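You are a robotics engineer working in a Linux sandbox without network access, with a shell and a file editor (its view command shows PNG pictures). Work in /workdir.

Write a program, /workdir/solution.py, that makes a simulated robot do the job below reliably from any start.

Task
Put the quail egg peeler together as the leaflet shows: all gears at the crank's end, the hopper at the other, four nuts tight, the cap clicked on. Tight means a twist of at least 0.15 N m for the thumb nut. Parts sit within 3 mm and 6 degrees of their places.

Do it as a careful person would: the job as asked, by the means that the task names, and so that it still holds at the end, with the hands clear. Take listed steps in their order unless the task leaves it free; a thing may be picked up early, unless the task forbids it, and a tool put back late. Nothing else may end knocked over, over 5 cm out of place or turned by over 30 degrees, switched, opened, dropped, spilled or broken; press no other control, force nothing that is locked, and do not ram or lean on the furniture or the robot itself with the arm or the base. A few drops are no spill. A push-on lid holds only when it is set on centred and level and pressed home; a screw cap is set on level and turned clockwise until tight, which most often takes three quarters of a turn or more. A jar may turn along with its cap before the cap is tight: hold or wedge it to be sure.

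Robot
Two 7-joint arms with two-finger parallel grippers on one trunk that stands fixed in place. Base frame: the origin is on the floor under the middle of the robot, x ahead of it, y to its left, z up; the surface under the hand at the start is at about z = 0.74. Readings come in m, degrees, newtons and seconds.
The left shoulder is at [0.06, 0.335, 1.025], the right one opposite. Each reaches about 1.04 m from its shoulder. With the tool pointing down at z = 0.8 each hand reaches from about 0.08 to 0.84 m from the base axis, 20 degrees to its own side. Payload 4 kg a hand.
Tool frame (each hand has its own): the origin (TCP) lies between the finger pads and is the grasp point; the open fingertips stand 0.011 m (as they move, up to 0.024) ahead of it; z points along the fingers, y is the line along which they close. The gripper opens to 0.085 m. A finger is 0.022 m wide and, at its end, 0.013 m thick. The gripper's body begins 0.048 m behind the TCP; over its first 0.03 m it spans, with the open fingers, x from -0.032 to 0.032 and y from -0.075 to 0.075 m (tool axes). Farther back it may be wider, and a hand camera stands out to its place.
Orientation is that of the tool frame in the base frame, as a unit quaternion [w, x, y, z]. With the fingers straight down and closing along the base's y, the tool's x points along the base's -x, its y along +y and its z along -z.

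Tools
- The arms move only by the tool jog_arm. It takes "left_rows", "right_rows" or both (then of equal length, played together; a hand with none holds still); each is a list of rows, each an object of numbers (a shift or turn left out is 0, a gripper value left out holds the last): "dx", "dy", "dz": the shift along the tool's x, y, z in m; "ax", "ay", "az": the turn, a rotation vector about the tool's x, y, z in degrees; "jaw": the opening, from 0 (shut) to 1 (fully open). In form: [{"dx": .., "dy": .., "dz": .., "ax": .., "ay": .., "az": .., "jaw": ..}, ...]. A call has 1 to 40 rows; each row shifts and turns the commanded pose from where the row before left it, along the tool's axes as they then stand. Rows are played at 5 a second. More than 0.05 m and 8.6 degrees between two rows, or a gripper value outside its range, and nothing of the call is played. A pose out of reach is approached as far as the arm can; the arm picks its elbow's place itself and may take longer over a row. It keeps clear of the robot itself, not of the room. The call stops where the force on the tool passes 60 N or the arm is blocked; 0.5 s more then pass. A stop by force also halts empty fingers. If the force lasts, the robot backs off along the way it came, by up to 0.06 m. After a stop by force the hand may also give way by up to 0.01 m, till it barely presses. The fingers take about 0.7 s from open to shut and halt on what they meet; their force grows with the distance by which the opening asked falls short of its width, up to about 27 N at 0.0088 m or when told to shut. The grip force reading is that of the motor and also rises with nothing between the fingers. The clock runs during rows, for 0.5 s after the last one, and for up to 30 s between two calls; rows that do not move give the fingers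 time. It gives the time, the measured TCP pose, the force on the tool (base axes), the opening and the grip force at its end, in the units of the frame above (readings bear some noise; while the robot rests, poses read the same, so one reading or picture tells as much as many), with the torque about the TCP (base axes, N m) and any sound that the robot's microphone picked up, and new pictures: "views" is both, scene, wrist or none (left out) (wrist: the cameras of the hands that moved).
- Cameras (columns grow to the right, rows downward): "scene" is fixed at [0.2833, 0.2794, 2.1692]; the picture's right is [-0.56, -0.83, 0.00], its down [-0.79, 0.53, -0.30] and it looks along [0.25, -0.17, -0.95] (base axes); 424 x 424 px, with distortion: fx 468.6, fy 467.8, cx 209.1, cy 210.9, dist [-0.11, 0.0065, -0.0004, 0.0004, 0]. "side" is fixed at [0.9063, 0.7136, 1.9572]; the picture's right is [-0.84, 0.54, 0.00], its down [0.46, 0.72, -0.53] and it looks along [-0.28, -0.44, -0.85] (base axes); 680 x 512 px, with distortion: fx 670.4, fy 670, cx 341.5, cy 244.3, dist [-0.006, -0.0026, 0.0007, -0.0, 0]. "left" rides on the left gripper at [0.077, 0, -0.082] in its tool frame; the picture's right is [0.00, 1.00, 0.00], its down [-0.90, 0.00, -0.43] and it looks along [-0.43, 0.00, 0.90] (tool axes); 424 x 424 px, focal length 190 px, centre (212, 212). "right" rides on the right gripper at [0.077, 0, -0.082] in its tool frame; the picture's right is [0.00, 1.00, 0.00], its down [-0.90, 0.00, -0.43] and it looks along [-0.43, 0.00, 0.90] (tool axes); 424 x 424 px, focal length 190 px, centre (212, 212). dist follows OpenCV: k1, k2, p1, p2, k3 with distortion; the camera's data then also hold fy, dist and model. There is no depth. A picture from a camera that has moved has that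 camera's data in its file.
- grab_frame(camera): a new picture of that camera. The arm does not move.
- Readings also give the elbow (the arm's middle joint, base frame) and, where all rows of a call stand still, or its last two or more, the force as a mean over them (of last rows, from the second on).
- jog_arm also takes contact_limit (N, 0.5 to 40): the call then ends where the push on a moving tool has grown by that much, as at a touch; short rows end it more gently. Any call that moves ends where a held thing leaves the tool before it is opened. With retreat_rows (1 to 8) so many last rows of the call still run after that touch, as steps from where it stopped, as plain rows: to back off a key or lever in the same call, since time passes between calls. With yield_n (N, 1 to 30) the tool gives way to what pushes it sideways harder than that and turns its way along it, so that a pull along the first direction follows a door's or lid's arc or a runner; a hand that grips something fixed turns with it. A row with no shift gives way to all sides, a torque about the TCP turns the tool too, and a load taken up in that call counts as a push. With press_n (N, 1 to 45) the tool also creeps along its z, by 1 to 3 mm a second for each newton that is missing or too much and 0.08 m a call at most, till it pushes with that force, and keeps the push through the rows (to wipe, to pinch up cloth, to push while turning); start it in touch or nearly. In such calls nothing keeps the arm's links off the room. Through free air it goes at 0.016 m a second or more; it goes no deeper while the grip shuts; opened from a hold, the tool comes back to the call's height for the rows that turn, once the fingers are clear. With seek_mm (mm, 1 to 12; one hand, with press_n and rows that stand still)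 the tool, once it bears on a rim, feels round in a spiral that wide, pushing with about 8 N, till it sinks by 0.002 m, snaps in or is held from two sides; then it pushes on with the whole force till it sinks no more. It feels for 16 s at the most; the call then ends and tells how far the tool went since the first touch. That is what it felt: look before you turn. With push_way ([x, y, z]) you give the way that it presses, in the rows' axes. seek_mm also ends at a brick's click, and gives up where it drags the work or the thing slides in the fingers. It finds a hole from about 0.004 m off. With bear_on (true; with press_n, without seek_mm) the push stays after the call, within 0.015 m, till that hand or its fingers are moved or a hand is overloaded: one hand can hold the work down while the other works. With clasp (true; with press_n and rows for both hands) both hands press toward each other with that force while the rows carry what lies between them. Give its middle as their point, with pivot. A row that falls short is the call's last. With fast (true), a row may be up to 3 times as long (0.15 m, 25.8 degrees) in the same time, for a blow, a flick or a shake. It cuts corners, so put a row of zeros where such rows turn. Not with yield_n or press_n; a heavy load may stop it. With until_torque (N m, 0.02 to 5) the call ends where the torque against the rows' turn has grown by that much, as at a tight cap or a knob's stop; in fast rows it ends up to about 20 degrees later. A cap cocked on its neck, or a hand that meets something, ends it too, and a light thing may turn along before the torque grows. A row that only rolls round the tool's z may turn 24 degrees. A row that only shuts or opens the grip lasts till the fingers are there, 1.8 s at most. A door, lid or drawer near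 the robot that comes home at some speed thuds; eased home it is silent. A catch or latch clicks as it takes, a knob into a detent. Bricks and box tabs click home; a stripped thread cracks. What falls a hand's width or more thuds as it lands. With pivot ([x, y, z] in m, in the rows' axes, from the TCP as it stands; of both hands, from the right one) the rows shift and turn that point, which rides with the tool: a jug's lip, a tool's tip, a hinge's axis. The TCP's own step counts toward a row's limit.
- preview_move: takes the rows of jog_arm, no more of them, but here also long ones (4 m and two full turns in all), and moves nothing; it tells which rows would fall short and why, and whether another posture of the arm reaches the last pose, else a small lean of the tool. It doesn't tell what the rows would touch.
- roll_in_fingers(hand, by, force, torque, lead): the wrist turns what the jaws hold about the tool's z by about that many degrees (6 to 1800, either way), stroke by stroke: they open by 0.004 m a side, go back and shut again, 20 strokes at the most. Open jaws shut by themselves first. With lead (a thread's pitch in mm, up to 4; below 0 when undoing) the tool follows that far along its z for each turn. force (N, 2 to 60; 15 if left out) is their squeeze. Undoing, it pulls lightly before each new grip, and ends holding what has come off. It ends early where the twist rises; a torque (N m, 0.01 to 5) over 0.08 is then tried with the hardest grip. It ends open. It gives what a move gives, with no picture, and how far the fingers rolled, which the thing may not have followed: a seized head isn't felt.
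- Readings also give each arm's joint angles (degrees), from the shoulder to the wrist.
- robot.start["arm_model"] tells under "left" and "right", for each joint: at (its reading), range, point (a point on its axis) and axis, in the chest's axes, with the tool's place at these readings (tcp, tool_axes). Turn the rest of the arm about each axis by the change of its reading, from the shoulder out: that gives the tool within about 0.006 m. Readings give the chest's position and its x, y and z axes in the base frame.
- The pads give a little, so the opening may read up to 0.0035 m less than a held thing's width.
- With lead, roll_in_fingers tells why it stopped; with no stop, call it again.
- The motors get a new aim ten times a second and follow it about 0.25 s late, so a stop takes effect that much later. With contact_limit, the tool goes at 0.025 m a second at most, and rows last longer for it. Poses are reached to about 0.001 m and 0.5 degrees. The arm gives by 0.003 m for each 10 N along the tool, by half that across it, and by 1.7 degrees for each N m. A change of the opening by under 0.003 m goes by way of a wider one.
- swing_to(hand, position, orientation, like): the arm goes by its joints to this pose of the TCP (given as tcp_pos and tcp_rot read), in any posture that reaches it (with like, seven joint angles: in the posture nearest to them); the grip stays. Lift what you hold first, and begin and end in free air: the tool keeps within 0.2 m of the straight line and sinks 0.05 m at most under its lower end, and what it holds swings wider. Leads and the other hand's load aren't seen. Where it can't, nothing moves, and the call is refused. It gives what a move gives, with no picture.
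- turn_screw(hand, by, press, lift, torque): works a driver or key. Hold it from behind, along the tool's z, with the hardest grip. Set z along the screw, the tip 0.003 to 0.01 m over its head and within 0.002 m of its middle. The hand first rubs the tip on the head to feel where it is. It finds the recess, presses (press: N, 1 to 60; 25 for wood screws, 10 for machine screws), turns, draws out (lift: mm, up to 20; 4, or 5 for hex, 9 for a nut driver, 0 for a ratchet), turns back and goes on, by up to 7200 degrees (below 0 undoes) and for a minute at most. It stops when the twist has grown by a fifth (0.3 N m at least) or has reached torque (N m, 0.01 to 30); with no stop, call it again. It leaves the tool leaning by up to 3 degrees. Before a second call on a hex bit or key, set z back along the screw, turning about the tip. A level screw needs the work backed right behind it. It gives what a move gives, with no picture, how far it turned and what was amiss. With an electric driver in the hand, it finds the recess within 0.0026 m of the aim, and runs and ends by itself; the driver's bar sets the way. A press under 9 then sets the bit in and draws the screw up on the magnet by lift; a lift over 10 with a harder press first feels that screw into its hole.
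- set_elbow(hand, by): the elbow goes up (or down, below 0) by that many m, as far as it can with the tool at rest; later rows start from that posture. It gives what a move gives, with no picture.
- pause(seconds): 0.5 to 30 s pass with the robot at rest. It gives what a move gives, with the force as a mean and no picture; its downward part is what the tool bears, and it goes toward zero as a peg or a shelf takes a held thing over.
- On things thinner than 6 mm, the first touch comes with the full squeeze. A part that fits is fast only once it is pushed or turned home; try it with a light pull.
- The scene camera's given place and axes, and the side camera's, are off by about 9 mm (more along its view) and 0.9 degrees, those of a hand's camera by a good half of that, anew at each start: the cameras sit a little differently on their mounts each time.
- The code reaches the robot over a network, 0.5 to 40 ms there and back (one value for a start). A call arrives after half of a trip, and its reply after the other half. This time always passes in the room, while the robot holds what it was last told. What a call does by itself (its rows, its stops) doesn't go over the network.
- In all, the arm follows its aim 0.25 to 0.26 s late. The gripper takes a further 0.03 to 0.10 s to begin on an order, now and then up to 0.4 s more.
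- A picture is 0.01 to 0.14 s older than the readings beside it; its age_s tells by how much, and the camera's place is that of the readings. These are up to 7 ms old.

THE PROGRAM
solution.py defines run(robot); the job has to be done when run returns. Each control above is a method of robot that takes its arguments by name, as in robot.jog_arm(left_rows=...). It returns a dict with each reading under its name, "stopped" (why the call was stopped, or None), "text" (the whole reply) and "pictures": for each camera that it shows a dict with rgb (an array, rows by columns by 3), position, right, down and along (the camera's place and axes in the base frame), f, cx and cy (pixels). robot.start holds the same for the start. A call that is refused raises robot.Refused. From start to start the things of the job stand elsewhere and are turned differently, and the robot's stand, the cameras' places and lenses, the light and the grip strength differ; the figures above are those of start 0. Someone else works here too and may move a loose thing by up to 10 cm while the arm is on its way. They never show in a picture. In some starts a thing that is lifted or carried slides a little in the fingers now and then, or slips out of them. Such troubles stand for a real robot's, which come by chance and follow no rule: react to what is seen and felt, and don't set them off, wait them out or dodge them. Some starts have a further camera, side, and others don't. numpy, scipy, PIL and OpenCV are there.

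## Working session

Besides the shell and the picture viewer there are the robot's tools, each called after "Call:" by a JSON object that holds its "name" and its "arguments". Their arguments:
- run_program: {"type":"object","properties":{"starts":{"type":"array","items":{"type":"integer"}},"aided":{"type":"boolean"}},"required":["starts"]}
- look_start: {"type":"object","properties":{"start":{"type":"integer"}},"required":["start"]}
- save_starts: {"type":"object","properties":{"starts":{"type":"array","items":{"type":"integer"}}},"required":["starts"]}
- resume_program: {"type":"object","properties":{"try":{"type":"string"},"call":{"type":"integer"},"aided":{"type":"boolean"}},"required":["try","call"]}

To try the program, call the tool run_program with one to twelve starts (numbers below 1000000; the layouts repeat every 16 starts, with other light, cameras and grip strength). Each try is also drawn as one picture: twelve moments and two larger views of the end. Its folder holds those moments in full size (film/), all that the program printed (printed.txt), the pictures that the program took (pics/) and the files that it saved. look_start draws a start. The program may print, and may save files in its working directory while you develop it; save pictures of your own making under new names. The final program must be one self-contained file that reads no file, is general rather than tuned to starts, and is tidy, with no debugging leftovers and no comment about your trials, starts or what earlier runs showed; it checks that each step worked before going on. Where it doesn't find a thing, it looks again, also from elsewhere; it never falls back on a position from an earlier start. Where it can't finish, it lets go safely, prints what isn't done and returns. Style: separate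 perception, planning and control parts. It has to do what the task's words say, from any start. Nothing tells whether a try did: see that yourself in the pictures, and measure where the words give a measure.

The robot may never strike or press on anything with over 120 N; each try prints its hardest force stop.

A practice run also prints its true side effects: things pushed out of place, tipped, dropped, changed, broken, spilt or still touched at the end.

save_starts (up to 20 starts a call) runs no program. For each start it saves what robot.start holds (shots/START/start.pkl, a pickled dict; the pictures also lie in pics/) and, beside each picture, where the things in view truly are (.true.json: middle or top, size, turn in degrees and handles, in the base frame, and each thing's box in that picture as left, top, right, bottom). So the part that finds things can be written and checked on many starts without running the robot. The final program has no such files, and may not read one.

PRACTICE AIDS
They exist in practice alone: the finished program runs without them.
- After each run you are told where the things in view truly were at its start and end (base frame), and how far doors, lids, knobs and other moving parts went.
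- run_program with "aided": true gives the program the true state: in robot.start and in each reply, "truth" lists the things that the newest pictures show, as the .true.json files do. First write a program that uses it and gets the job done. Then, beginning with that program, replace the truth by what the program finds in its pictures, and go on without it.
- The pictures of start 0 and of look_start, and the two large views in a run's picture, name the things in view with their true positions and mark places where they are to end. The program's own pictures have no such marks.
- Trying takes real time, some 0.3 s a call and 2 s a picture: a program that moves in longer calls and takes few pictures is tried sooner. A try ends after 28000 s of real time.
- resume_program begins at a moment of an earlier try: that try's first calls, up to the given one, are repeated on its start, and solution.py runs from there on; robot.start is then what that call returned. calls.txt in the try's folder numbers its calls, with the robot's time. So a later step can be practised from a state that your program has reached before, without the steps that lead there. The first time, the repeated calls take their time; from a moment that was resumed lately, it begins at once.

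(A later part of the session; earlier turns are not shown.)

View /workdir/runs/028_start1210/film.png

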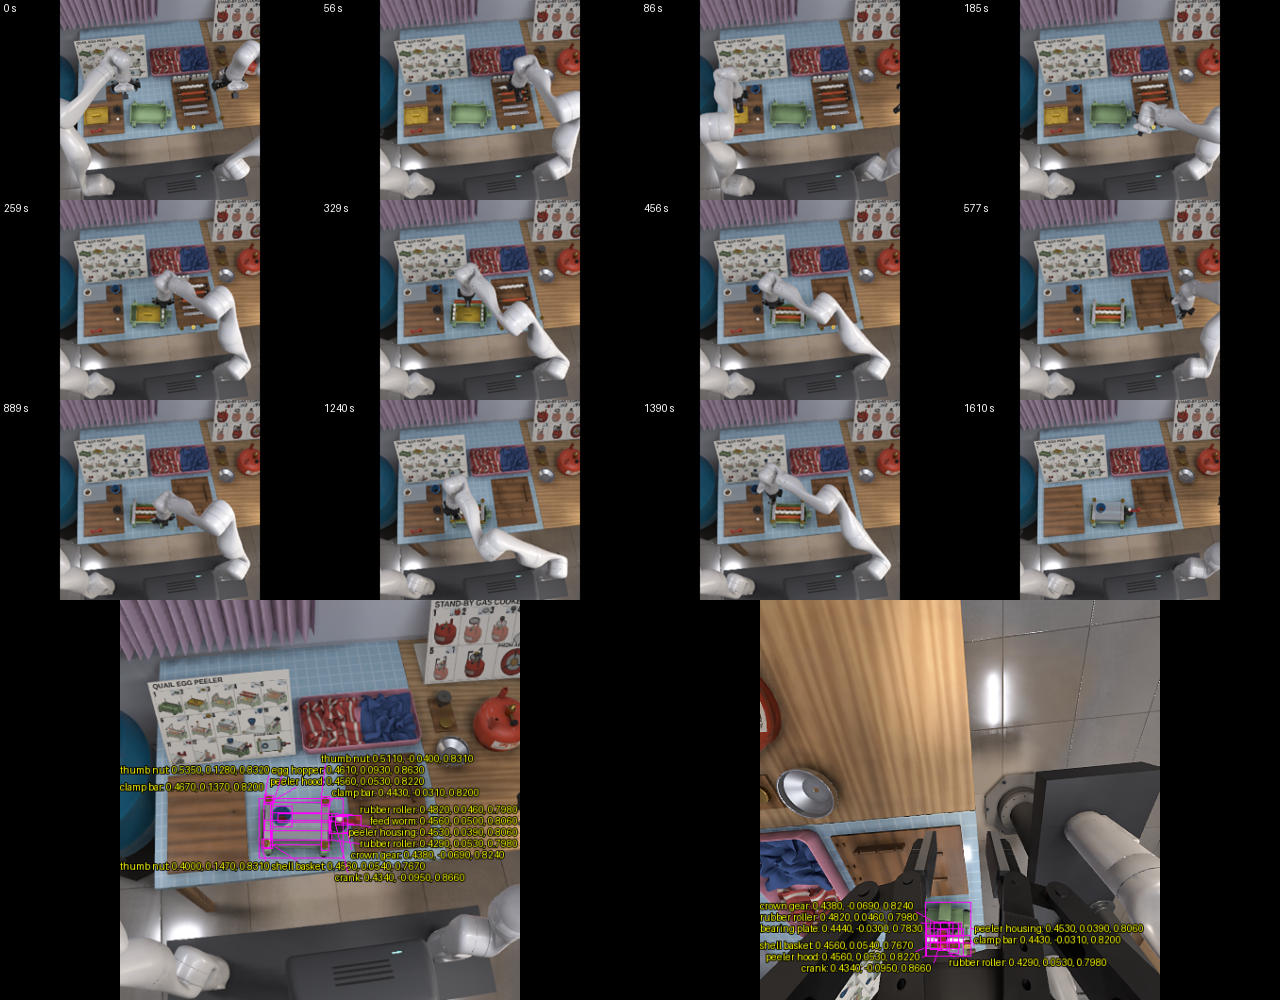

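```bash
cd /workdir; for r in runs/028_*; do echo == $r; grep -n 'roll_in_fingers\|heard' $r/log.txt | sed -e 's/\[[0-9]*\] t=//; s/ w=.*j=\[[^]]*\]//' | cut -c1-260; done | head -130
```

```text
== runs/028_start1201
916:   1002.2 roll_in_fingers l [615.5, 46.8, 851.7] fingers rolled: 32.0 | strokes: 2 | stopped: the twist at the wrist rose to the torque asked for
933:   1035.3 roll_in_fingers l [479.7, 52.7, 852.1] fingers rolled: 2.0 | strokes: 2 | stopped: the twist at the wrist rose to the torque asked for
945:   1056.4 roll_in_fingers l [614.1, 46.6, 851.3] fingers rolled: 23.0 | strokes: 2 | stopped: the twist at the wrist rose to the torque asked for
1106:   1322.4 roll_in_fingers r [607.1, -124.7, 851.3] fingers rolled: 176.0 | strokes: 3 | stopped: the twist at the wrist rose to the torque asked for
1123:   1368.4 roll_in_fingers r [471.2, -119.0, 850.9] fingers rolled: 130.0 | strokes: 3 | stopped: the twist at the wrist rose to the torque asked for
1135:   1392.2 roll_in_fingers r [607.0, -124.7, 850.1] fingers rolled: 72.0 | strokes: 3 | stopped: the twist at the wrist rose to the torque asked for
1286:   1551.5 2 l [547.8, 86.7, 890.2] the left tool went since the first touch: [-0.0002, -0.0001, -0.001] | heard: snap | stopped in row 2 (left hand): it sank and bears again, or is held from two sides; the commanded pose is now the measured one
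== runs/028_start1202
528:   658.8 roll_in_fingers l [667.6, 98.9, 850.3] fingers rolled: 21.0 | strokes: 2 | stopped: the twist at the wrist rose to the torque asked for
545:   699.6 roll_in_fingers l [602.8, 219.3, 852.6] fingers rolled: 21.0 | strokes: 2 | stopped: the twist at the wrist rose to the torque asked for
557:   720.0 roll_in_fingers l [668.6, 99.2, 849.9] fingers rolled: 1.0 | strokes: 2 | stopped: the twist at the wrist rose to the torque asked for
656:   940.2 roll_in_fingers l [517.4, 18.3, 851.0] fingers rolled: 32.0 | strokes: 2 | stopped: the twist at the wrist rose to the torque asked for
673:   981.0 roll_in_fingers l [454.1, 140.0, 851.2] fingers rolled: 107.0 | strokes: 3 | stopped: the twist at the wrist rose to the torque asked for
685:   1001.1 roll_in_fingers l [517.1, 19.0, 852.1] fingers rolled: 0.0 | strokes: 2 | stopped: the twist at the wrist rose to the torque asked for
841:   1165.5 5 l [669.5, 176.6, 888.9] heard: snap
== runs/028_start1203
547:   674.1 roll_in_fingers r [396.6, 36.7, 852.0] fingers rolled: 254.0 | strokes: 4 | stopped: the twist at the wrist rose to the torque asked for
564:   712.0 roll_in_fingers r [532.1, 33.3, 852.1] fingers rolled: 2.0 | strokes: 2 | stopped: the twist at the wrist rose to the torque asked for
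576:   732.9 roll_in_fingers r [396.7, 36.7, 850.8] fingers rolled: 22.0 | strokes: 2 | stopped: the twist at the wrist rose to the torque asked for
677:   969.0 roll_in_fingers l [395.9, 207.1, 850.6] fingers rolled: 8.0 | strokes: 2 | stopped: the twist at the wrist rose to the torque asked for
695:   1013.7 roll_in_fingers l [531.5, 207.1, 851.1] fingers rolled: 22.0 | strokes: 2 | stopped: the twist at the wrist rose to the torque asked for
707:   1032.8 roll_in_fingers l [395.7, 206.5, 851.7] fingers rolled: 1.0 | strokes: 2 | stopped: the twist at the wrist rose to the torque asked for
858:   1183.8 5 l [465.2, -3.0, 890.6] heard: snap
== runs/028_start1204
668:   788.3 roll_in_fingers r [538.7, -59.4, 850.6] fingers rolled: 127.0 | strokes: 3 | stopped: the twist at the wrist rose to the torque asked for
692:   859.3 roll_in_fingers r [671.0, -27.1, 852.5] fingers rolled: 2.0 | strokes: 2 | stopped: the twist at the wrist rose to the torque asked for
704:   878.5 roll_in_fingers r [538.3, -59.4, 850.4] fingers rolled: 1.0 | strokes: 2 | stopped: the twist at the wrist rose to the torque asked for
802:   1097.8 roll_in_fingers l [497.1, 106.2, 850.7] fingers rolled: 99.0 | strokes: 3 | stopped: the twist at the wrist rose to the torque asked for
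819:   1138.1 roll_in_fingers l [629.8, 138.7, 852.6] fingers rolled: 60.0 | strokes: 2 | stopped: the twist at the wrist rose to the torque asked for
831:   1157.4 roll_in_fingers l [497.4, 106.2, 851.8] fingers rolled: 11.0 | strokes: 2 | stopped: the twist at the wrist rose to the torque asked for
1066:   1454.4 5 l [609.0, -81.5, 892.8] heard: snap
== runs/028_start1205
557:   672.8 roll_in_fingers r [506.5, -13.0, 848.6] fingers rolled: 38.0 | strokes: 2 | stopped: the twist at the wrist rose to the torque asked for
574:   725.5 roll_in_fingers r [640.5, 8.3, 849.9] fingers rolled: 111.0 | strokes: 4 | stopped: the twist at the wrist rose to the torque asked for
586:   748.6 roll_in_fingers r [506.2, -13.0, 848.6] fingers rolled: 45.0 | strokes: 2 | stopped: the twist at the wrist rose to the torque asked for
687:   982.5 roll_in_fingers l [477.6, 154.6, 851.5] fingers rolled: 1.0 | strokes: 2 | stopped: the twist at the wrist rose to the torque asked for
699:   1019.6 roll_in_fingers l [612.4, 176.2, 853.1] fingers rolled: 258.0 | strokes: 4 | stopped: the twist at the wrist rose to the torque asked for
711:   1049.7 roll_in_fingers l [477.4, 154.5, 850.4] fingers rolled: 57.0 | strokes: 4 | stopped: the twist at the wrist rose to the torque asked for
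874:   1227.9 5 l [579.8, -39.8, 889.7] heard: snap
== runs/028_start1206
615:   753.2 roll_in_fingers l [404.6, 168.0, 850.9] fingers rolled: 17.0 | strokes: 2 | stopped: the twist at the wrist rose to the torque asked for
633:   805.5 roll_in_fingers l [408.5, 32.2, 852.7] fingers rolled: 178.0 | strokes: 3 | stopped: the twist at the wrist rose to the torque asked for
645:   826.5 roll_in_fingers l [405.7, 168.2, 850.7] fingers rolled: 22.0 | strokes: 2 | stopped: the twist at the wrist rose to the torque asked for
792:   1123.3 roll_in_fingers l [574.6, 175.1, 848.7] fingers rolled: 21.0 | strokes: 2 | stopped: the twist at the wrist rose to the torque asked for
809:   1164.2 roll_in_fingers l [579.3, 39.3, 851.1] fingers rolled: 22.0 | strokes: 2 | stopped: the twist at the wrist rose to the torque asked for
821:   1186.0 roll_in_fingers l [573.9, 176.1, 851.5] fingers rolled: 17.0 | strokes: 2 | stopped: the twist at the wrist rose to the torque asked for
975:   1355.7 5 l [368.8, 98.9, 889.0] heard: snap
== runs/028_start1207
690:   802.9 roll_in_fingers r [569.7, -130.8, 850.6] fingers rolled: 11.0 | strokes: 2 | stopped: the twist at the wrist rose to the torque asked for
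707:   845.3 roll_in_fingers r [705.1, -117.2, 851.4] fingers rolled: 17.0 | strokes: 2 | stopped: the twist at the wrist rose to the torque asked for
719:   866.0 roll_in_fingers r [570.2, -129.6, 850.4] fingers rolled: 21.0 | strokes: 2 | stopped: the twist at the wrist rose to the torque asked for
820:   1119.0 roll_in_fingers r [552.6, 38.6, 849.5] fingers rolled: 116.0 | strokes: 3 | stopped: the twist at the wrist rose to the torque asked for
838:   1163.6 roll_in_fingers l [687.9, 52.3, 850.4] fingers rolled: 0.0 | strokes: 2 | stopped: the twist at the wrist rose to the torque asked for
850:   1183.0 roll_in_fingers l [553.2, 38.6, 851.4] fingers rolled: 1.0 | strokes: 2 | stopped: the twist at the wrist rose to the torque asked for
1020:   1375.8 5 r [641.2, -162.3, 890.0] heard: snap
== runs/028_start1208
548:   659.8 roll_in_fingers l [522.4, 217.9, 851.2] fingers rolled: 21.0 | strokes: 2 | stopped: the twist at the wrist rose to the torque asked for
566:   703.5 roll_in_fingers l [450.8, 100.7, 852.8] fingers rolled: 1.0 | strokes: 2 | stopped: the twist at the wrist rose to the torque asked for
578:   722.6 roll_in_fingers l [522.2, 216.9, 852.0] fingers rolled: 1.0 | strokes: 2 | stopped: the twist at the wrist rose to the torque asked for
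679:   963.5 roll_in_fingers l [667.4, 129.8, 850.5] fingers rolled: 41.0 | strokes: 2 | stopped: the twist at the wrist rose to the torque asked for
696:   1004.8 roll_in_fingers l [596.1, 13.3, 852.0] fingers rolled: 37.0 | strokes: 2 | stopped: the twist at the wrist rose to the torque asked for
708:   1035.4 roll_in_fingers l [667.7, 129.4, 851.5] fingers rolled: 79.0 | strokes: 4 | stopped: the twist at the wrist rose to the torque asked for
897:   1242.1 5 l [453.0, 181.1, 894.5] heard: snap
== runs/028_start1209
616:   716.1 roll_in_fingers r [430.8, 66.4, 851.2] fingers rolled: 32.0 | strokes: 2 | stopped: the twist at the wrist rose to the torque asked for
628:   744.5 roll_in_fingers r [449.2, -68.7, 852.1] fingers rolled: 207.0 | strokes: 3 | stopped: the twist at the wrist rose to the torque asked for
640:   765.4 roll_in_fingers r [430.7, 67.0, 850.8] fingers rolled: 11.0 | strokes: 2 | stopped: the twist at the wrist rose to the torque asked for
748:   1008.3 roll_in_fingers r [599.3, 88.4, 850.7] fingers rolled: 2.0 | strokes: 2 | stopped: the twist at the wrist rose to the torque asked for
765:   1056.1 roll_in_fingers r [617.1, -44.9, 850.5] fingers rolled: 181.0 | strokes: 3 | stopped: the twist at the wrist rose to the torque asked for
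777:   1079.2 roll_in_fingers r [598.9, 87.7, 850.9] fingers rolled: 29.0 | strokes: 2 | stopped: the twist at the wrist rose to the torque asked for
925:   1236.7 2 l [400.9, -5.9, 890.4] the left tool went since the first touch: [-0.0002, 0.0027, -0.0091] | heard: snap | stopped in row 2 (left hand): it sank and bears again, or is held from two sides; the commanded pose is now the measured one
== runs/028_start1210
583:   707.2 roll_in_fingers r [377.2, -21.7, 851.2] fingers rolled: 221.0 | strokes: 4 | stopped: the twist at the wrist rose to the torque asked for
600:   760.8 roll_in_fingers r [511.3, -39.8, 848.4] fingers rolled: 360.0 | strokes: 3
602:   790.6 roll_in_fingers r [511.3, -40.1, 850.5] fingers rolled: 360.0 | strokes: 3
604:   831.5 roll_in_fingers r [511.1, -39.8, 848.3] fingers rolled: 360.0 | strokes: 4
607:   847.6 roll_in_fingers r [511.6, -39.4, 850.8] fingers rolled: 22.0 | strokes: 2 | stopped: the twist at the wrist rose to the torque asked for
619:   889.3 roll_in_fingers r [375.6, -21.6, 851.5] fingers rolled: 311.0 | strokes: 4 | stopped: the twist at the wrist rose to the torque asked for
729:   1075.4 19 r [544.2, -241.2, 799.1] heard: thud | stopped in row 19 (right hand): the held thing left the tool; the commanded pose is now the measured one
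896:   1345.6 roll_in_fingers r [399.7, 147.0, 850.1] fingers rolled: 75.0 | strokes: 2 | stopped: the twist at the wrist rose to the torque asked for
913:   1390.0 roll_in_fingers r [534.4, 128.0, 851.9] fingers rolled: 58.0 | strokes: 2 | stopped: the twist at the wrist rose to the torque asked for
925:   1427.6 roll_in_fingers r [399.6, 147.1, 850.6] fingers rolled: 259.0 | strokes: 4 | stopped: the twist at the wrist rose to the torque asked for
1075:   1590.6 2 l [437.9, -69.6, 891.3] the left tool went since the first touch: [0.0005, -0.0005, -0.001] | heard: snap | stopped in row 2 (left hand): it sank and bears again, or is held from two sides; the commanded pose is now the measured one
```

```bash
cd /workdir; cat dev/vs.py; cat dev/lg.sh; cat runs/028_start1210/printed.txt; tail -5 runs/028_start1210/calls.txt | cut -c1-250; ls runs/028_start1210/pics | tail -4
```

```text
exec(open('/workdir/dev/lib.py').read())
cols=int(sys.argv[1]); s=float(sys.argv[2]); ims=[]
for n in sys.argv[3:]:
    v,B=load(n); ims.append(draw(v,[],s=s,crop=False))
sheet(ims,cols)
#!/bin/bash
# lg.sh run from_task [to_task]: the log without plain moves
awk -v a="$2" -v b="${3:-99}" '/^TASK/{on=($2>=a && $2<=b)} on' /workdir/runs/$1/log.txt | grep -v -E '^   \[[0-9]+\] t=.*\] $' | sed -E 's/ j=\[[^]]*\]//; s/: the force on the tool changed.*/ touch/; s/ lag [0-9.]+//; s/ [0-9.]+s$//; s/-0\.0([],])/0\1/g; s/([[ ])0\.0([],])/\10\2/g; s/, /,/g' | cut -c1-${W:-190}
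While tightening a nut: the nut does not come tight.
While fitting the nut: the nut has left the fingers.
While fitting the nut: the nut has left the fingers.
The peeler is put together.
532 1599.4 s jog_arm
533 1599.5 s grab_frame
534 1603.5 s jog_arm
535 1603.5 s grab_frame
536 1610.3 s jog_arm
585_left.json
585_left.png
587_left.json
587_left.png
```

```bash
cd /workdir; export OMP_NUM_THREADS=1; cat > dev/ends.py <<'EOF'
# the last views of the peeler in some runs, enlarged
import sys,glob,json,cv2,numpy as np
ims=[]
for r in sys.argv[2:]:
    files=sorted(glob.glob(f'{r}/pics/*.png'),key=lambda p:int(p.split('/')[-1].split('_')[0]))[-3:]
    for f in [files[int(k)] for k in sys.argv[1].split(',')]:
        im=cv2.imread(f)[30:300,62:362]; im=cv2.resize(im,None,fx=1.3,fy=1.3,interpolation=cv2.INTER_CUBIC)
        cv2.putText(im,r.split('start')[-1],(4,18),0,0.6,(0,255,255),2); ims.append(im)
while len(ims)%4: ims.append(np.zeros_like(ims[0]))
cv2.imwrite('/workdir/v/a.png',np.vstack([np.hstack(ims[i:i+4]) for i in range(0,len(ims),4)]))
EOF
python dev/ends.py 0,2 runs/028_start120[1-6]; cp v/a.png v/b.png; python dev/ends.py 0,2 runs/028_start120[7-9] runs/028_start1210; for r in runs/028_*; do echo == $r; W=150 dev/lg.sh ${r#runs/} 27 | grep 'refit \(cap\|crank\|gear\|nut\)' | cut -c1-90; done
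```

```text
== runs/028_start1201
  refit nut 0.87 n=122 [85.4,67.8,84.7] yaw -0.0 tilt [0,0] moved [0.3,-0.2,-0.2] [0,0,0] 
  refit nut 0.89 n=122 [85.5,-68.0,83.5] yaw 0.0 tilt [0,0] moved [0.5,0.1,-0.3] [0,0,0] 
  refit nut 0.90 n=114 [-84.8,67.8,84.1] yaw -0.0 tilt [0,0] moved [0.2,-0.2,-0.1] [0,0,0]
  refit nut 0.82 n=124 [-84.7,-68.4,83.4] yaw 0.0 tilt [0,0] moved [0.5,-0.3,-0.2] [0,0,0]
  refit gear 0.85 n=142 [124.3,0.4,59.5] yaw -90.0 tilt [-0.1,0] moved [0.8,0.4,-0.2] [-0.
  refit crank 0.78 n=159 [123.9,0.2,107.7] yaw -0.4 tilt [0.2,0.1] moved [-0.3,0.1,-0.4] [
  refit cap 0.85 n=73 [124.6,-0.1,122.1] yaw -75.0 tilt [0,0] moved [0.3,-0.2,0.1] [0,0,0]
== runs/028_start1202
  refit nut 0.91 n=125 [85.3,68.1,84.4] yaw -0.0 tilt [0,0] moved [0.3,0.1,-0.1] [0,0,0] 
  refit nut 0.89 n=125 [85.2,-68.2,83.7] yaw 0.0 tilt [0,0] moved [0.2,-0.1,0] [0,0,0] 
  refit nut 0.92 n=123 [-84.9,68.1,84.3] yaw 0.0 tilt [0,0] moved [0.1,0,0] [0,0,0] 
  refit nut 0.89 n=112 [-85.0,-68.0,84.2] yaw 0.0 tilt [0,0] moved [0,-0.1,0.2] [0,0,0] 
  refit gear 0.83 n=163 [124.9,-0.2,59.7] yaw -30.0 tilt [0.1,0] moved [0.7,-0.1,-0.2] [0.
  refit crank 0.82 n=173 [123.4,-0.5,109.2] yaw -0.1 tilt [-0.6,4.0] moved [-0.2,-1.0,0.5]
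  refit cap 0.89 n=106 [124.5,-0.2,122.3] yaw -45.0 tilt [0,-0.1] moved [-0.3,-0.1,0.3] [0
== runs/028_start1203
  refit nut 0.89 n=126 [84.8,67.8,85.1] yaw 0.0 tilt [0,0] moved [-0.1,-0.1,0] [0,0,0] 
  refit nut 0.85 n=118 [85.0,-68.3,84.1] yaw 0.0 tilt [0,-0.1] moved [0,-0.2,0.2] [0,-0.1,
  refit nut 0.89 n=117 [-85.0,67.9,84.6] yaw 0.0 tilt [0,0] moved [0,-0.1,0.5] [0,0,0] 
  refit nut 0.89 n=123 [-85.0,-67.9,84.7] yaw 0.0 tilt [0,0] moved [0,0.1,0.3] [0,0,0] 
  refit gear 0.83 n=157 [123.6,0.2,59.8] yaw 60.0 tilt [-0.1,0] moved [0.4,-0.3,0] [-0.1,0
  refit crank 0.81 n=178 [123.9,0,108.3] yaw -0.8 tilt [0.4,0.1] moved [0.2,-0.3,0.2] [0.3
  refit cap 0.85 n=114 [124.0,0,122.9] yaw 60.0 tilt [0,0] moved [0.3,0.4,0.8] [0,0,0] 
== runs/028_start1204
  refit nut 0.88 n=124 [85.1,68.0,84.7] yaw -0.0 tilt [0,0] moved [0,-0.1,-0.4] [0,0,0] 
  refit nut 0.88 n=123 [85.4,-68.0,83.7] yaw 0.0 tilt [0,0] moved [0.5,0,0.1] [0,0,0] 
  refit nut 0.88 n=110 [-84.9,68.3,84.0] yaw -0.0 tilt [0,0] moved [0,0.3,0.3] [0,0,0] 
  refit nut 0.92 n=122 [-85.0,-67.9,83.9] yaw 0.0 tilt [0,0] moved [0,0,-0.2] [0,0,0] 
  refit gear 0.81 n=158 [124.7,-0.1,59.8] yaw 45.0 tilt [0,0.1] moved [0.2,0.2,-0.1] [0,0.
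  refit crank 0.82 n=172 [124.2,-0.4,107.9] yaw -0.3 tilt [-0.1,0.2] moved [0,-0.6,-0.2] [
  refit cap 0.87 n=114 [124.5,0,122.4] yaw 0.0 tilt [0,0] moved [-0.1,-0.1,0.4] [0,0,0] 
== runs/028_start1205
  refit nut 0.84 n=119 [85.3,68.2,84.2] yaw -0.0 tilt [0,0] moved [0.3,0.2,-0.2] [0,0,0] 
  refit nut 0.87 n=110 [85.3,-68.2,84.0] yaw 0.0 tilt [0,0] moved [0.3,-0.2,-0.1] [0,0,0] 
  refit nut 0.84 n=103 [-84.9,68.2,84.1] yaw -0.0 tilt [0,0] moved [0.1,0.2,-0.1] [0,0,0] 
  refit nut 0.88 n=122 [-85.3,-68.0,83.8] yaw 0.0 tilt [0,0] moved [-0.2,-0.1,-0.1] [0,0,0
  refit gear 0.73 n=173 [124.0,0.3,59.6] yaw 45.0 tilt [-0.1,-0.2] moved [0.9,-0.7,-0.3] [
  refit crank 0.78 n=170 [123.3,-0.1,108.8] yaw 1.6 tilt [0.2,1.3] moved [-1.5,0.5,-0.2] [
  refit cap 0.82 n=114 [124.4,0,122.6] yaw 60.0 tilt [0,0] moved [0.5,-0.2,0.6] [0,0,0] 
== runs/028_start1206
  refit nut 0.87 n=116 [85.1,68.1,84.5] yaw 0.0 tilt [0,0] moved [0.1,0,0.2] [0,0,0] 
  refit nut 0.93 n=122 [85.1,-67.9,84.3] yaw -0.0 tilt [0,0] moved [0.1,0,0.2] [0,0,0] 
  refit nut 0.85 n=124 [-85.0,68.0,84.5] yaw 0.0 tilt [0,0.1] moved [0,-0.1,0] [0,0.1,0] 
  refit nut 0.88 n=121 [-85.1,-68.0,84.2] yaw 0.0 tilt [0,0] moved [0,0,0.1] [0,0,0] 
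  refit gear 0.78 n=148 [124.4,0.1,60.0] yaw 135.0 tilt [0,0.1] moved [0.5,0.6,0.1] [0,0,0
  refit crank 0.76 n=160 [123.5,0.2,109.7] yaw 1.1 tilt [0.3,3.8] moved [-0.6,0.4,0.3] [-0
  refit cap 0.89 n=95 [124.1,0,122.9] yaw 135.0 tilt [0,0] moved [0.6,0.3,0.8] [0,0,0] 
== runs/028_start1207
  refit nut 0.85 n=123 [85.1,68.1,84.5] yaw 0.0 tilt [0,0] moved [0.2,0.2,-0.5] [0,0,0] 
  refit nut 0.88 n=123 [85.3,-68.2,83.5] yaw 0.0 tilt [0,0] moved [0.4,-0.1,-0.3] [0,0,0] 
  refit nut 0.85 n=123 [-85.3,67.9,84.0] yaw 0.0 tilt [0,0] moved [-0.3,-0.2,-0.4] [0,0,0]
  refit nut 0.87 n=99 [-85.1,-68.4,83.9] yaw 0.0 tilt [0,0] moved [-0.2,-0.4,-0.1] [0,0,0]
  refit gear 0.77 n=130 [126.0,-0.8,57.7] yaw 60.5 tilt [-2.8,-0.5] moved [2.5,0,-2.2] [-2
  refit crank 0.74 n=94 [124.3,-0.4,108.0] yaw -0.2 tilt [0,0.3] moved [-1.3,0.5,-0.3] [0,
  refit cap 0.87 n=54 [124.3,-0.2,122.2] yaw -180.0 tilt [0,0] moved [0.2,0.2,0.1] [0,0,0]
== runs/028_start1208
  refit nut 0.88 n=122 [85.3,68.0,84.9] yaw 0.0 tilt [0.1,0] moved [0.3,0,0.3] [0.1,0,0] 
  refit nut 0.90 n=117 [85.4,-68.4,83.7] yaw 0.0 tilt [0,0] moved [0.3,-0.4,0.1] [0,0,0] 
  refit nut 0.81 n=120 [-85.1,68.0,84.3] yaw 0.0 tilt [0,0] moved [0,0,-0.1] [0,0,0] 
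  refit nut 0.86 n=115 [-85.1,-68.1,83.9] yaw -0.0 tilt [0,0] moved [0,0,-0.2] [0,0,0] 
  refit gear 0.85 n=156 [122.7,0.4,59.7] yaw -164.7 tilt [1.8,3.8] moved [1.4,-0.4,-0.2] [
  refit crank 0.80 n=182 [124.6,-0.2,107.9] yaw 0.0 tilt [0,0.1] moved [0.6,-0.1,-0.2] [-0
  refit cap 0.87 n=113 [124.6,-0.1,122.5] yaw 150.0 tilt [0,0] moved [0.2,0.3,0.5] [0,-0.1
== runs/028_start1209
  refit nut 0.90 n=112 [84.8,67.9,84.6] yaw 0.0 tilt [0,0] moved [-0.3,-0.2,0] [0,0,0] 
  refit nut 0.91 n=121 [84.8,-68.1,84.0] yaw -0.0 tilt [0,0] moved [-0.3,-0.1,-0.1] [0,0,0
  refit nut 0.85 n=123 [-85.2,68.0,83.8] yaw 0.0 tilt [0.1,0] moved [-0.1,0,-0.2] [0.1,0,0
  refit nut 0.89 n=123 [-85.3,-68.0,83.7] yaw 0.0 tilt [0,0] moved [-0.2,-0.1,-0.5] [0,0,0
  refit gear 0.78 n=140 [124.3,-0.1,59.8] yaw 135.0 tilt [0,0.1] moved [0.3,0.8,0] [0,0.1,
  refit crank 0.78 n=128 [123.5,0.2,108.2] yaw -1.1 tilt [-0.4,0.5] moved [-1.3,0.5,1.3] [
  refit cap 0.89 n=66 [123.8,-0.1,122.6] yaw 150.0 tilt [0,0] moved [-0.1,0.5,0.6] [0,0,0]
== runs/028_start1210
  refit nut 0.90 n=122 [84.8,68.2,84.3] yaw 0.0 tilt [0,0] moved [-0.2,0.3,0.3] [0,0,0] 
  refit nut 0.90 n=108 [85.1,-67.5,84.2] yaw 0.0 tilt [0,0.1] moved [0,0.5,0.3] [0,0.1,0] 
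  refit nut 0.90 n=116 [-85.1,68.1,84.9] yaw -0.0 tilt [0,0] moved [-0.1,0.2,-0.1] [0,0,0]
  refit nut 0.92 n=123 [-84.8,-67.9,84.6] yaw 0.0 tilt [0,0] moved [0.2,0.1,0.3] [0,0,0] 
  refit gear 0.84 n=157 [123.8,0.1,60.0] yaw 60.0 tilt [0,0.1] moved [-0.1,0.5,0.1] [-0.1,
  refit crank 0.83 n=151 [123.5,0.4,109.0] yaw -0.3 tilt [-0.5,3.6] moved [-0.4,0,0.7] [0.
  refit cap 0.91 n=115 [123.9,0.4,123.0] yaw 60.0 tilt [0,-0.1] moved [-1.4,0.9,0.9] [0,-0
```

View /workdir/v/b.png

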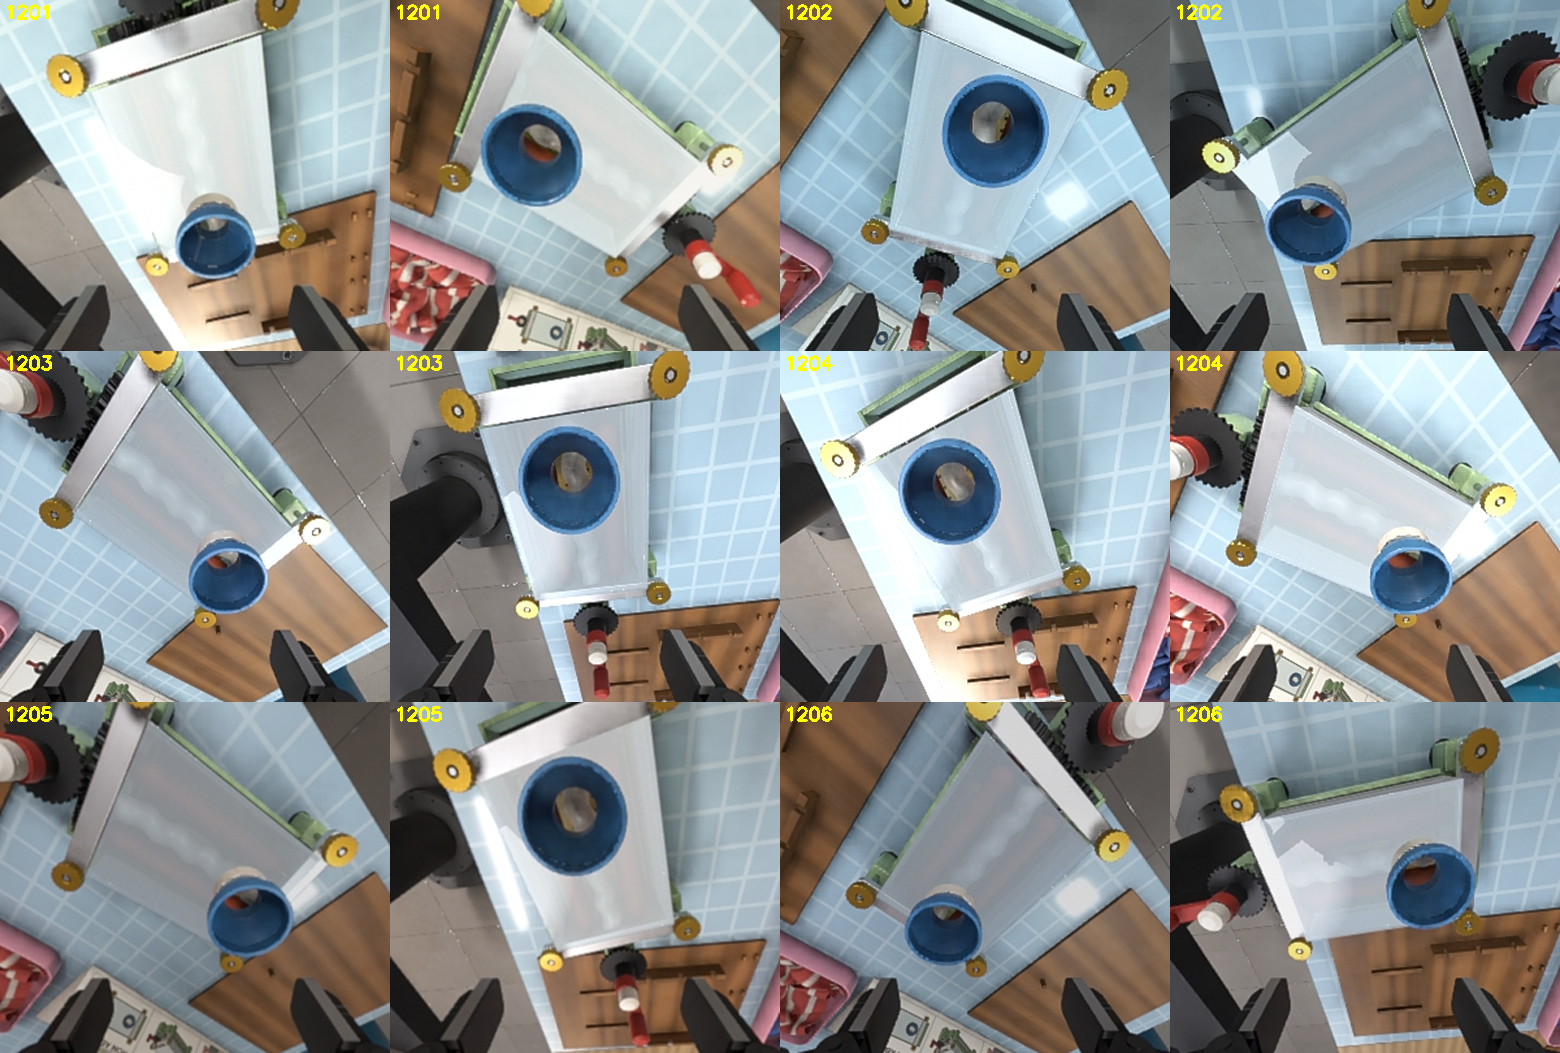

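View /workdir/v/a.png

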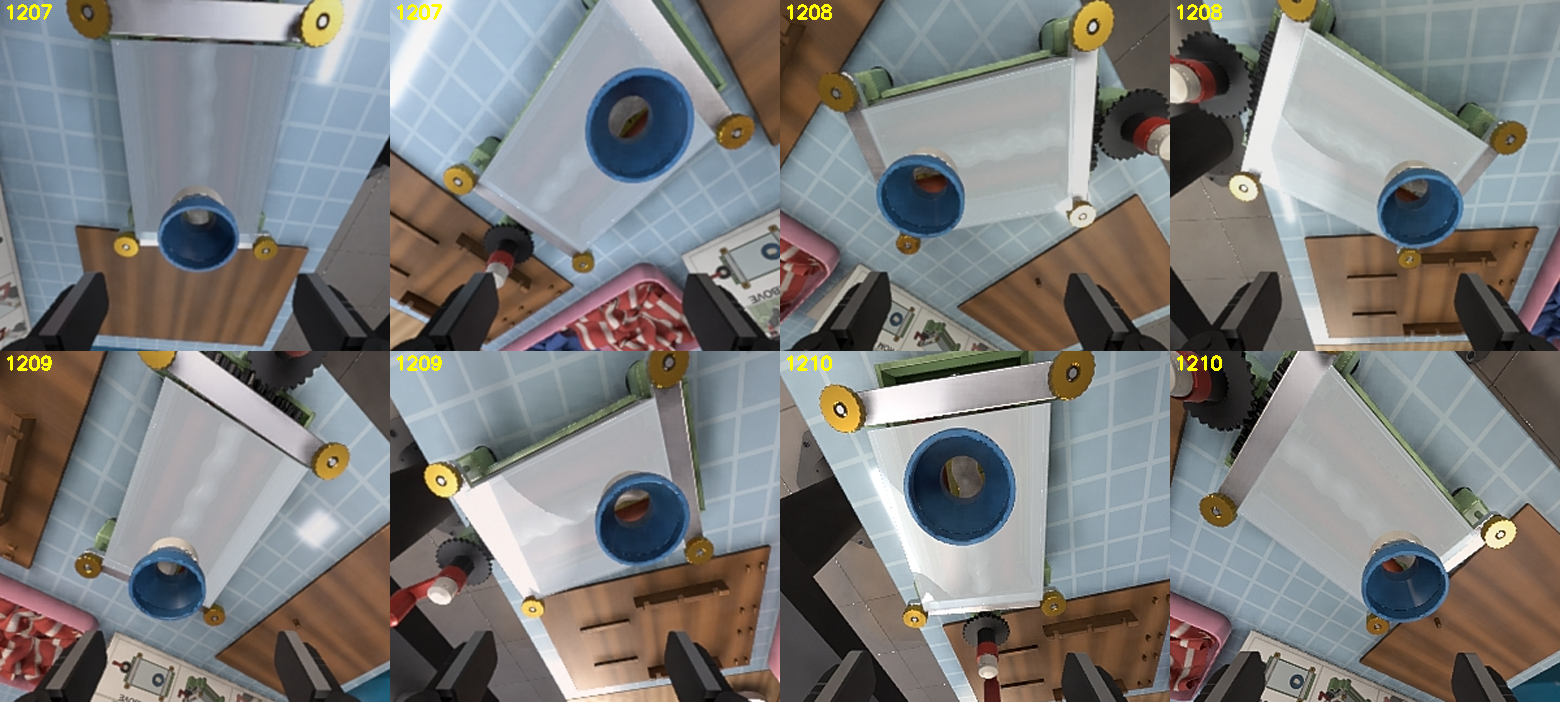

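```bash
cd /workdir; f() { sed -n "$2,$3p" runs/028_start$1/log.txt | grep -v -E '^   \[[0-9]+\] t=.*\] $' | sed -E 's/ j=\[[^]]*\]//; s/: the force on the tool changed.*/ touch/; s/ lag [0-9.]+//; s/ [0-9.]+s$//; s/-0\.0([],])/0\1/g; s/([[ ])0\.0([],])/\10\2/g; s/, /,/g' | cut -c1-170; }; echo 1210; f 1210 584 622; echo; f 1210 715 735; echo ...;  f 1210 790 822
```

```text
1210
   [276] picture v071
  watch_housing True [  0.88 255.8 ] [456.3,53.3,739.7] yaw -97.8 tilt [-0.1,-0.1] 
  refit nut 0.82 n=44 [85.1,-68.0,83.8] yaw 0.0 tilt [0,0] moved [0.1,0,-0.4] [0,0,0] 
TASK 14 tightening a nut (8,) after call 276 t=707 wall 04:01:45
   [278] picture v072
  watch_housing True [  0.86 382.  ] [456.5,53.2,739.5] yaw -97.7 tilt [-0.1,-0.1] 
  refit nut 0.86 n=41 [85.1,68.0,85.1] yaw 0.0 tilt [0,0] moved [0.1,0,-0.3] [0,0,0] 
  feel: False off [0.8,0.1,-0.4] 
   [282] picture v073
  watch_housing True [  0.87 315.2 ] [456.1,53.1,739.4] yaw -97.7 tilt [-0.1,-0.1] 
  refit nut 0.86 n=44 [85.0,68.0,84.3] yaw -0.0 tilt [0,0] moved [0,0,0.3] [0,0,0] 
   [284] t=760.8 roll_in_fingers r [511.3,-39.8,848.4] w=35.6 F=[0.1,0.5,-0.1] Tz=-0.01 fingers rolled: 360.0 | strokes: 3
   [286] t=790.6 roll_in_fingers r [511.3,-40.1,850.5] w=35.9 F=[-0.1,-0.4,1.0] Tz=0.0 fingers rolled: 360.0 | strokes: 3
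   [288] t=831.5 roll_in_fingers r [511.1,-39.8,848.3] w=37.0 F=[0.5,0.5,0.3] Tz=0.01 fingers rolled: 360.0 | strokes: 4
PRINT While tightening a nut: the nut does not come tight.
   [290] t=847.6 roll_in_fingers r [511.6,-39.4,850.8] w=36.5 F=[-0.3,-0.6,0] Tz=0.04 fingers rolled: 22.0 | strokes: 2 | stopped: the twist at the wrist rose to the torq
   [291] picture v074
  watch_housing True [  0.89 294.6 ] [456.2,53.0,739.5] yaw -97.7 tilt [-0.1,-0.1] 
  refit nut 0.86 n=43 [85.0,67.9,84.1] yaw -0.0 tilt [0,0] moved [0,-0.1,-0.2] [0,0,0] 
TASK 15 tightening a nut (9,) after call 291 t=848 wall 04:05:57
   [293] picture v075
  watch_housing True [  0.86 281.  ] [456.4,52.7,739.5] yaw -97.8 tilt [-0.1,-0.1] 
  refit nut 0.89 n=41 [85.0,-68.0,84.1] yaw 0.0 tilt [0,0] moved [0,0,0.3] [0,0,0] 
  feel: False off [-1.1,0.2,-1.4] 
   [296] t=889.3 roll_in_fingers r [375.6,-21.6,851.5] w=36.2 F=[-0.8,-0.6,2.0] Tz=0.0 fingers rolled: 311.0 | strokes: 4 | stopped: the twist at the wrist rose to the to
   [297] picture v076
  watch_housing True [  0.86 252.4 ] [456.4,53.4,739.5] yaw -97.8 tilt [-0.1,-0.1] 
  refit nut 0.81 n=44 [85.1,-68.0,83.9] yaw 0.0 tilt [0,0] moved [0.1,0,-0.3] [0,0,0] 

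  watch_housing True [  0.86 338.8 ] [456.2,53.0,739.3] yaw -97.8 tilt [-0.1,-0.1] 
  refit nut 0.82 n=44 [-85.1,68.0,85.0] yaw -0.0 tilt [0,0] moved [-0.1,0,-0.5] [0,0,0] 
TASK 18 fitting the nut (11,) after call 343 t=1046 wall 04:11:04
  assignment [359.0,-266.1,745.5] yaw 16.4 tilt [-3.0,-46.9] None
  righting [359.0,-266.1,745.5] yaw 176.4 tilt [-3.0,-46.9] right cost 7.6 grip [-11.0,0,25.0] tilt 57 skew 0 -> [540.0,-240.0,750.6] yaw 180.0 tilt [0,-20.0] world tilts
   [345] picture v088
  refit nut 0.87 n=37 [359.4,-266.4,746.1] yaw 176.1 tilt [-0.2,-51.5] moved [0,-0.6,0.2] [1.6,-4.6,2.0] 
  refine nut 0.76 [358.6,-266.6,745.7] yaw 176.9 tilt [0.2,-47.0] 
  feel: False off [0.5,-0.3,0.8] 
   [350] t=1075.4 19 r [544.2,-241.2,799.1] w=0.0 F=[-0.1,-0.7,0.1] Tz=-0.01 heard: thud | stopped in row 19 (right hand): the held thing left the tool; the commanded pos
PRINT While fitting the nut: the nut has left the fingers.
   [353] picture v089
   [355] picture v090
...
     0.64 [577.0,-200.6,750.8] yaw -107.2 tilt [47.5,-17.1] 
  search nut
     0.61 [573.5,-205.6,762.2] yaw 176.2 tilt [-66.5,164.8] 
     0.17 [732.6,77.4,762.8] yaw -180.0 tilt [122.3,131.9] 
  refit nut 0.76 n=135 [575.0,-198.1,758.7] yaw -82.3 tilt [89.4,-7.3] moved [0,0,0] [-0.1,0,0.3] 
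  refine nut 0.75 [575.0,-198.1,759.6] yaw -5.1 tilt [89.6,-8.0] 
  refit nut 0.72 n=140 [575.0,-198.5,759.6] yaw -126.3 tilt [85.0,-10.5] moved [-1.0,0.3,4.9] [35.1,-4.4,10.8] 
  refine nut 0.76 [575.0,-198.1,759.6] yaw 174.3 tilt [89.6,-9.0] 
  refit nut 0.61 n=113 [574.4,-206.0,745.6] yaw 0.1 tilt [0.4,0.6] moved [-0.1,-0.1,0] [0,0,0] 
  boss 0.74
  refine nut 0.64 [574.7,-205.6,762.0] yaw 0.1 tilt [0,180.0] 
  refit nut 0.65 n=165 [574.0,-205.9,762.6] yaw 176.3 tilt [-71.5,162.3] moved [0.6,-0.3,0.4] [0.2,-0.3,0.1] 
  boss 0.75
  refine nut 0.63 [574.5,-205.5,762.0] yaw 176.3 tilt [-67.3,-166.9] 
  make_out nut near [570.0,-210.0] [575.0,-198.1,759.6] yaw 174.3 tilt [89.6,-9.0] 
  assignment [575.0,-198.1,759.6] yaw 174.3 tilt [89.6,-9.0] right cost 20.2 grip [-13.0,0,29.0] tilt 32 skew 0
  righting [575.0,-198.1,759.6] yaw -95.7 tilt [89.6,-9.0] right cost 10.5 grip [-17.0,0,20.0] tilt 57 skew 0 -> [570.0,-210.0,750.9] yaw -45.0 tilt [14.1,14.1] world til
   [378] picture v096
  refit nut 0.84 n=46 [575.1,-197.9,759.7] yaw 95.4 tilt [90.1,-7.8] moved [0.2,0.2,0.1] [0.4,0,0.7] 
  refine nut 0.85 [575.1,-197.9,759.6] yaw 175.2 tilt [89.7,-7.5] 
  feel: False off [-0.8,-0.3,-0.7] 
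   [383] t=1187.0 22 r [567.4,-208.2,802.0] w=0.0 F=[-0.3,0.1,0.7] Tz=0.02 stopped in row 15 (right hand): the held thing left the tool; the commanded pose is now the mea
PRINT While fitting the nut: the nut has left the fingers.
   [386] picture v097
   [388] picture v098
```

```bash
cd /workdir; sed -n 587,606p runs/028_start1210/log.txt | cut -c1-200; echo; sed -n 670,692p runs/028_start1204/log.txt | cut -c1-200
```

```text
TASK 14 tightening a nut (8,) after call 276 t=707 wall 04:01:45
   [277] t=710.5 12 r [511.1, -40.6, 887.3] w=33.2 F=[0.1, 0.6, -0.3] Tz=-0.02 j=[36, 39, 6, 81, -5, 60, -35] 
   [278] picture v072 lag 1.3
  watch_housing True [  0.86 382.  ] [456.5, 53.2, 739.5] yaw -97.7 tilt [-0.1, -0.1]  0s
  refit nut 0.86 n=41 [85.1, 68.0, 85.1] yaw 0.0 tilt [0.0, 0.0] moved [0.1, -0.0, -0.3] [0.0, 0.0, 0.0]  0.1s
   [279] t=713.4 10 r [513.0, -40.0, 851.4] w=33.2 F=[0.2, 0.1, -0.1] Tz=0.02 j=[36, 42, 6, 83, -5, 56, -35] 
  feel: False off [0.8, 0.1, -0.4] 
   [280] t=722.4 25 r [512.6, -39.9, 853.2] w=33.1 F=[-0.1, 0.0, 0.5] Tz=0.0 j=[64, 54, 63, 84, -50, 72, -97] 
   [281] t=729.8 21 r [511.5, -40.2, 851.0] w=33.1 F=[-0.5, -0.2, -0.2] Tz=0.03 j=[41, 42, 14, 84, -11, 56, 18] 
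   [282] picture v073 lag 1.3
  watch_housing True [  0.87 315.2 ] [456.1, 53.1, 739.4] yaw -97.7 tilt [-0.1, -0.1]  0s
  refit nut 0.86 n=44 [85.0, 68.0, 84.3] yaw -0.0 tilt [0.0, -0.0] moved [0.0, 0.0, 0.3] [0.0, -0.0, -0.0]  0.1s
   [283] t=731.5 4 r [512.1, -40.6, 850.2] w=33.1 F=[0.9, -0.1, 0.1] Tz=0.04 j=[22, 43, -19, 83, 15, 57, 40] 
   [284] t=760.8 roll_in_fingers r [511.3, -39.8, 848.4] w=35.6 F=[0.1, 0.5, -0.1] Tz=-0.01 j=[48, 43, 27, 84, -22, 57, -111] fingers rolled: 360.0 | strokes: 3
   [285] t=764.1 10 r [512.5, -39.6, 851.5] w=35.6 F=[0.2, -0.1, -0.4] Tz=0.02 j=[5, 55, -56, 82, 46, 68, 9] 
   [286] t=790.6 roll_in_fingers r [511.3, -40.1, 850.5] w=35.9 F=[-0.1, -0.4, 1.0] Tz=0.0 j=[47, 43, 25, 84, -20, 58, -122] fingers rolled: 360.0 | strokes: 3
   [287] t=794.1 10 r [512.0, -40.3, 850.8] w=35.9 F=[0.0, 0.2, -0.2] Tz=0.04 j=[4, 55, -58, 82, 48, 69, 10] 
   [288] t=831.5 roll_in_fingers r [511.1, -39.8, 848.3] w=37.0 F=[0.5, 0.5, 0.3] Tz=0.01 j=[46, 43, 24, 84, -19, 57, -120] fingers rolled: 360.0 | strokes: 4
PRINT While tightening a nut: the nut does not come tight.
   [289] t=834.9 10 r [512.3, -39.6, 850.8] w=37.0 F=[0.1, -0.1, -0.4] Tz=0.03 j=[3, 57, -62, 82, 51, 71, 8] 

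  watch_housing True [  0.76 278.4 ] [584.5, 39.6, 739.5] yaw -76.4 tilt [-0.2, -0.0]  0s
  refit nut 0.80 n=44 [85.0, -68.0, 83.8] yaw -0.0 tilt [0.0, -0.0] moved [-0.0, 0.0, -0.4] [0.0, -0.0, -0.0]  0.2s
TASK 14 tightening a nut (8,) after call 309 t=788 wall 04:03:26
   [310] t=791.8 12 r [671.5, -25.2, 886.3] w=33.0 F=[0.2, 0.5, -0.5] Tz=0.01 j=[32, 62, 23, 34, -20, 86, -33] 
   [311] picture v084 lag 0.7
  watch_housing True [  0.76 368.4 ] [584.9, 39.2, 739.5] yaw -76.4 tilt [-0.2, -0.0]  0s
  refit nut 0.79 n=41 [84.9, 68.0, 85.8] yaw 0.0 tilt [-0.0, 0.0] moved [-0.1, 0.0, 0.4] [-0.0, 0.0, 0.0]  0.1s
   [312] t=794.6 10 r [669.0, -27.6, 852.8] w=33.0 F=[-0.3, 0.2, -0.1] Tz=-0.01 j=[33, 63, 22, 39, -20, 81, -32] 
  feel: False off [-2.0, -0.5, 0.3] 
   [313] t=804.4 25 r [672.0, -27.6, 852.2] w=33.9 F=[0.3, 0.2, 0.2] Tz=0.03 j=[38, 65, 44, 40, -40, 84, -123] 
   [314] t=815.6 29 r [670.6, -27.0, 850.9] w=32.6 F=[-0.2, -0.3, -0.4] Tz=0.02 j=[40, 66, 50, 40, -44, 85, -129] 
   [315] t=823.7 21 r [671.4, -26.6, 851.5] w=33.2 F=[-0.9, 0.4, -0.1] Tz=-0.01 j=[28, 63, 7, 38, -6, 80, 46] 
   [316] picture v085 lag 1.0
  watch_housing True [  0.79 278.8 ] [584.7, 39.2, 739.6] yaw -76.3 tilt [-0.1, -0.0]  0s
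  refit nut 0.82 n=45 [85.1, 68.2, 85.6] yaw -0.0 tilt [-0.0, -0.0] moved [0.1, 0.2, 1.6] [-0.0, -0.0, -0.0]  0.1s
PRINT While tightening a nut: the nut has not gone down.
   [317] t=832.4 22 r [671.7, -27.6, 853.2] w=33.4 F=[0.7, 0.5, 0.6] Tz=0.04 j=[39, 66, 49, 39, -44, 86, -116] 
   [318] t=843.3 29 r [670.9, -26.9, 851.2] w=32.8 F=[-0.8, -0.7, 0.6] Tz=-0.03 j=[41, 68, 55, 40, -49, 87, -129] 
   [319] picture v086 lag 0.8
  watch_housing True [  0.77 232.2 ] [585.0, 39.4, 739.6] yaw -76.3 tilt [-0.1, -0.0]  0s
  refit nut 0.81 n=44 [85.1, 68.1, 84.7] yaw 0.0 tilt [0.0, 0.0] moved [0.1, 0.1, 0.6] [0.0, 0.0, 0.0]  0.1s
   [320] t=847.3 10 r [670.1, -26.8, 851.9] w=32.8 F=[0.0, -0.7, -0.2] Tz=0.02 j=[16, 67, -43, 37, 39, 84, 29] 
   [321] t=859.3 roll_in_fingers r [671.0, -27.1, 852.5] w=36.2 F=[0.3, 0.5, 0.2] Tz=-0.01 j=[16, 67, -40, 37, 36, 84, 16] fingers rolled: 2.0 | strokes: 2 | stopped: the twist at the wrist rose to th
```

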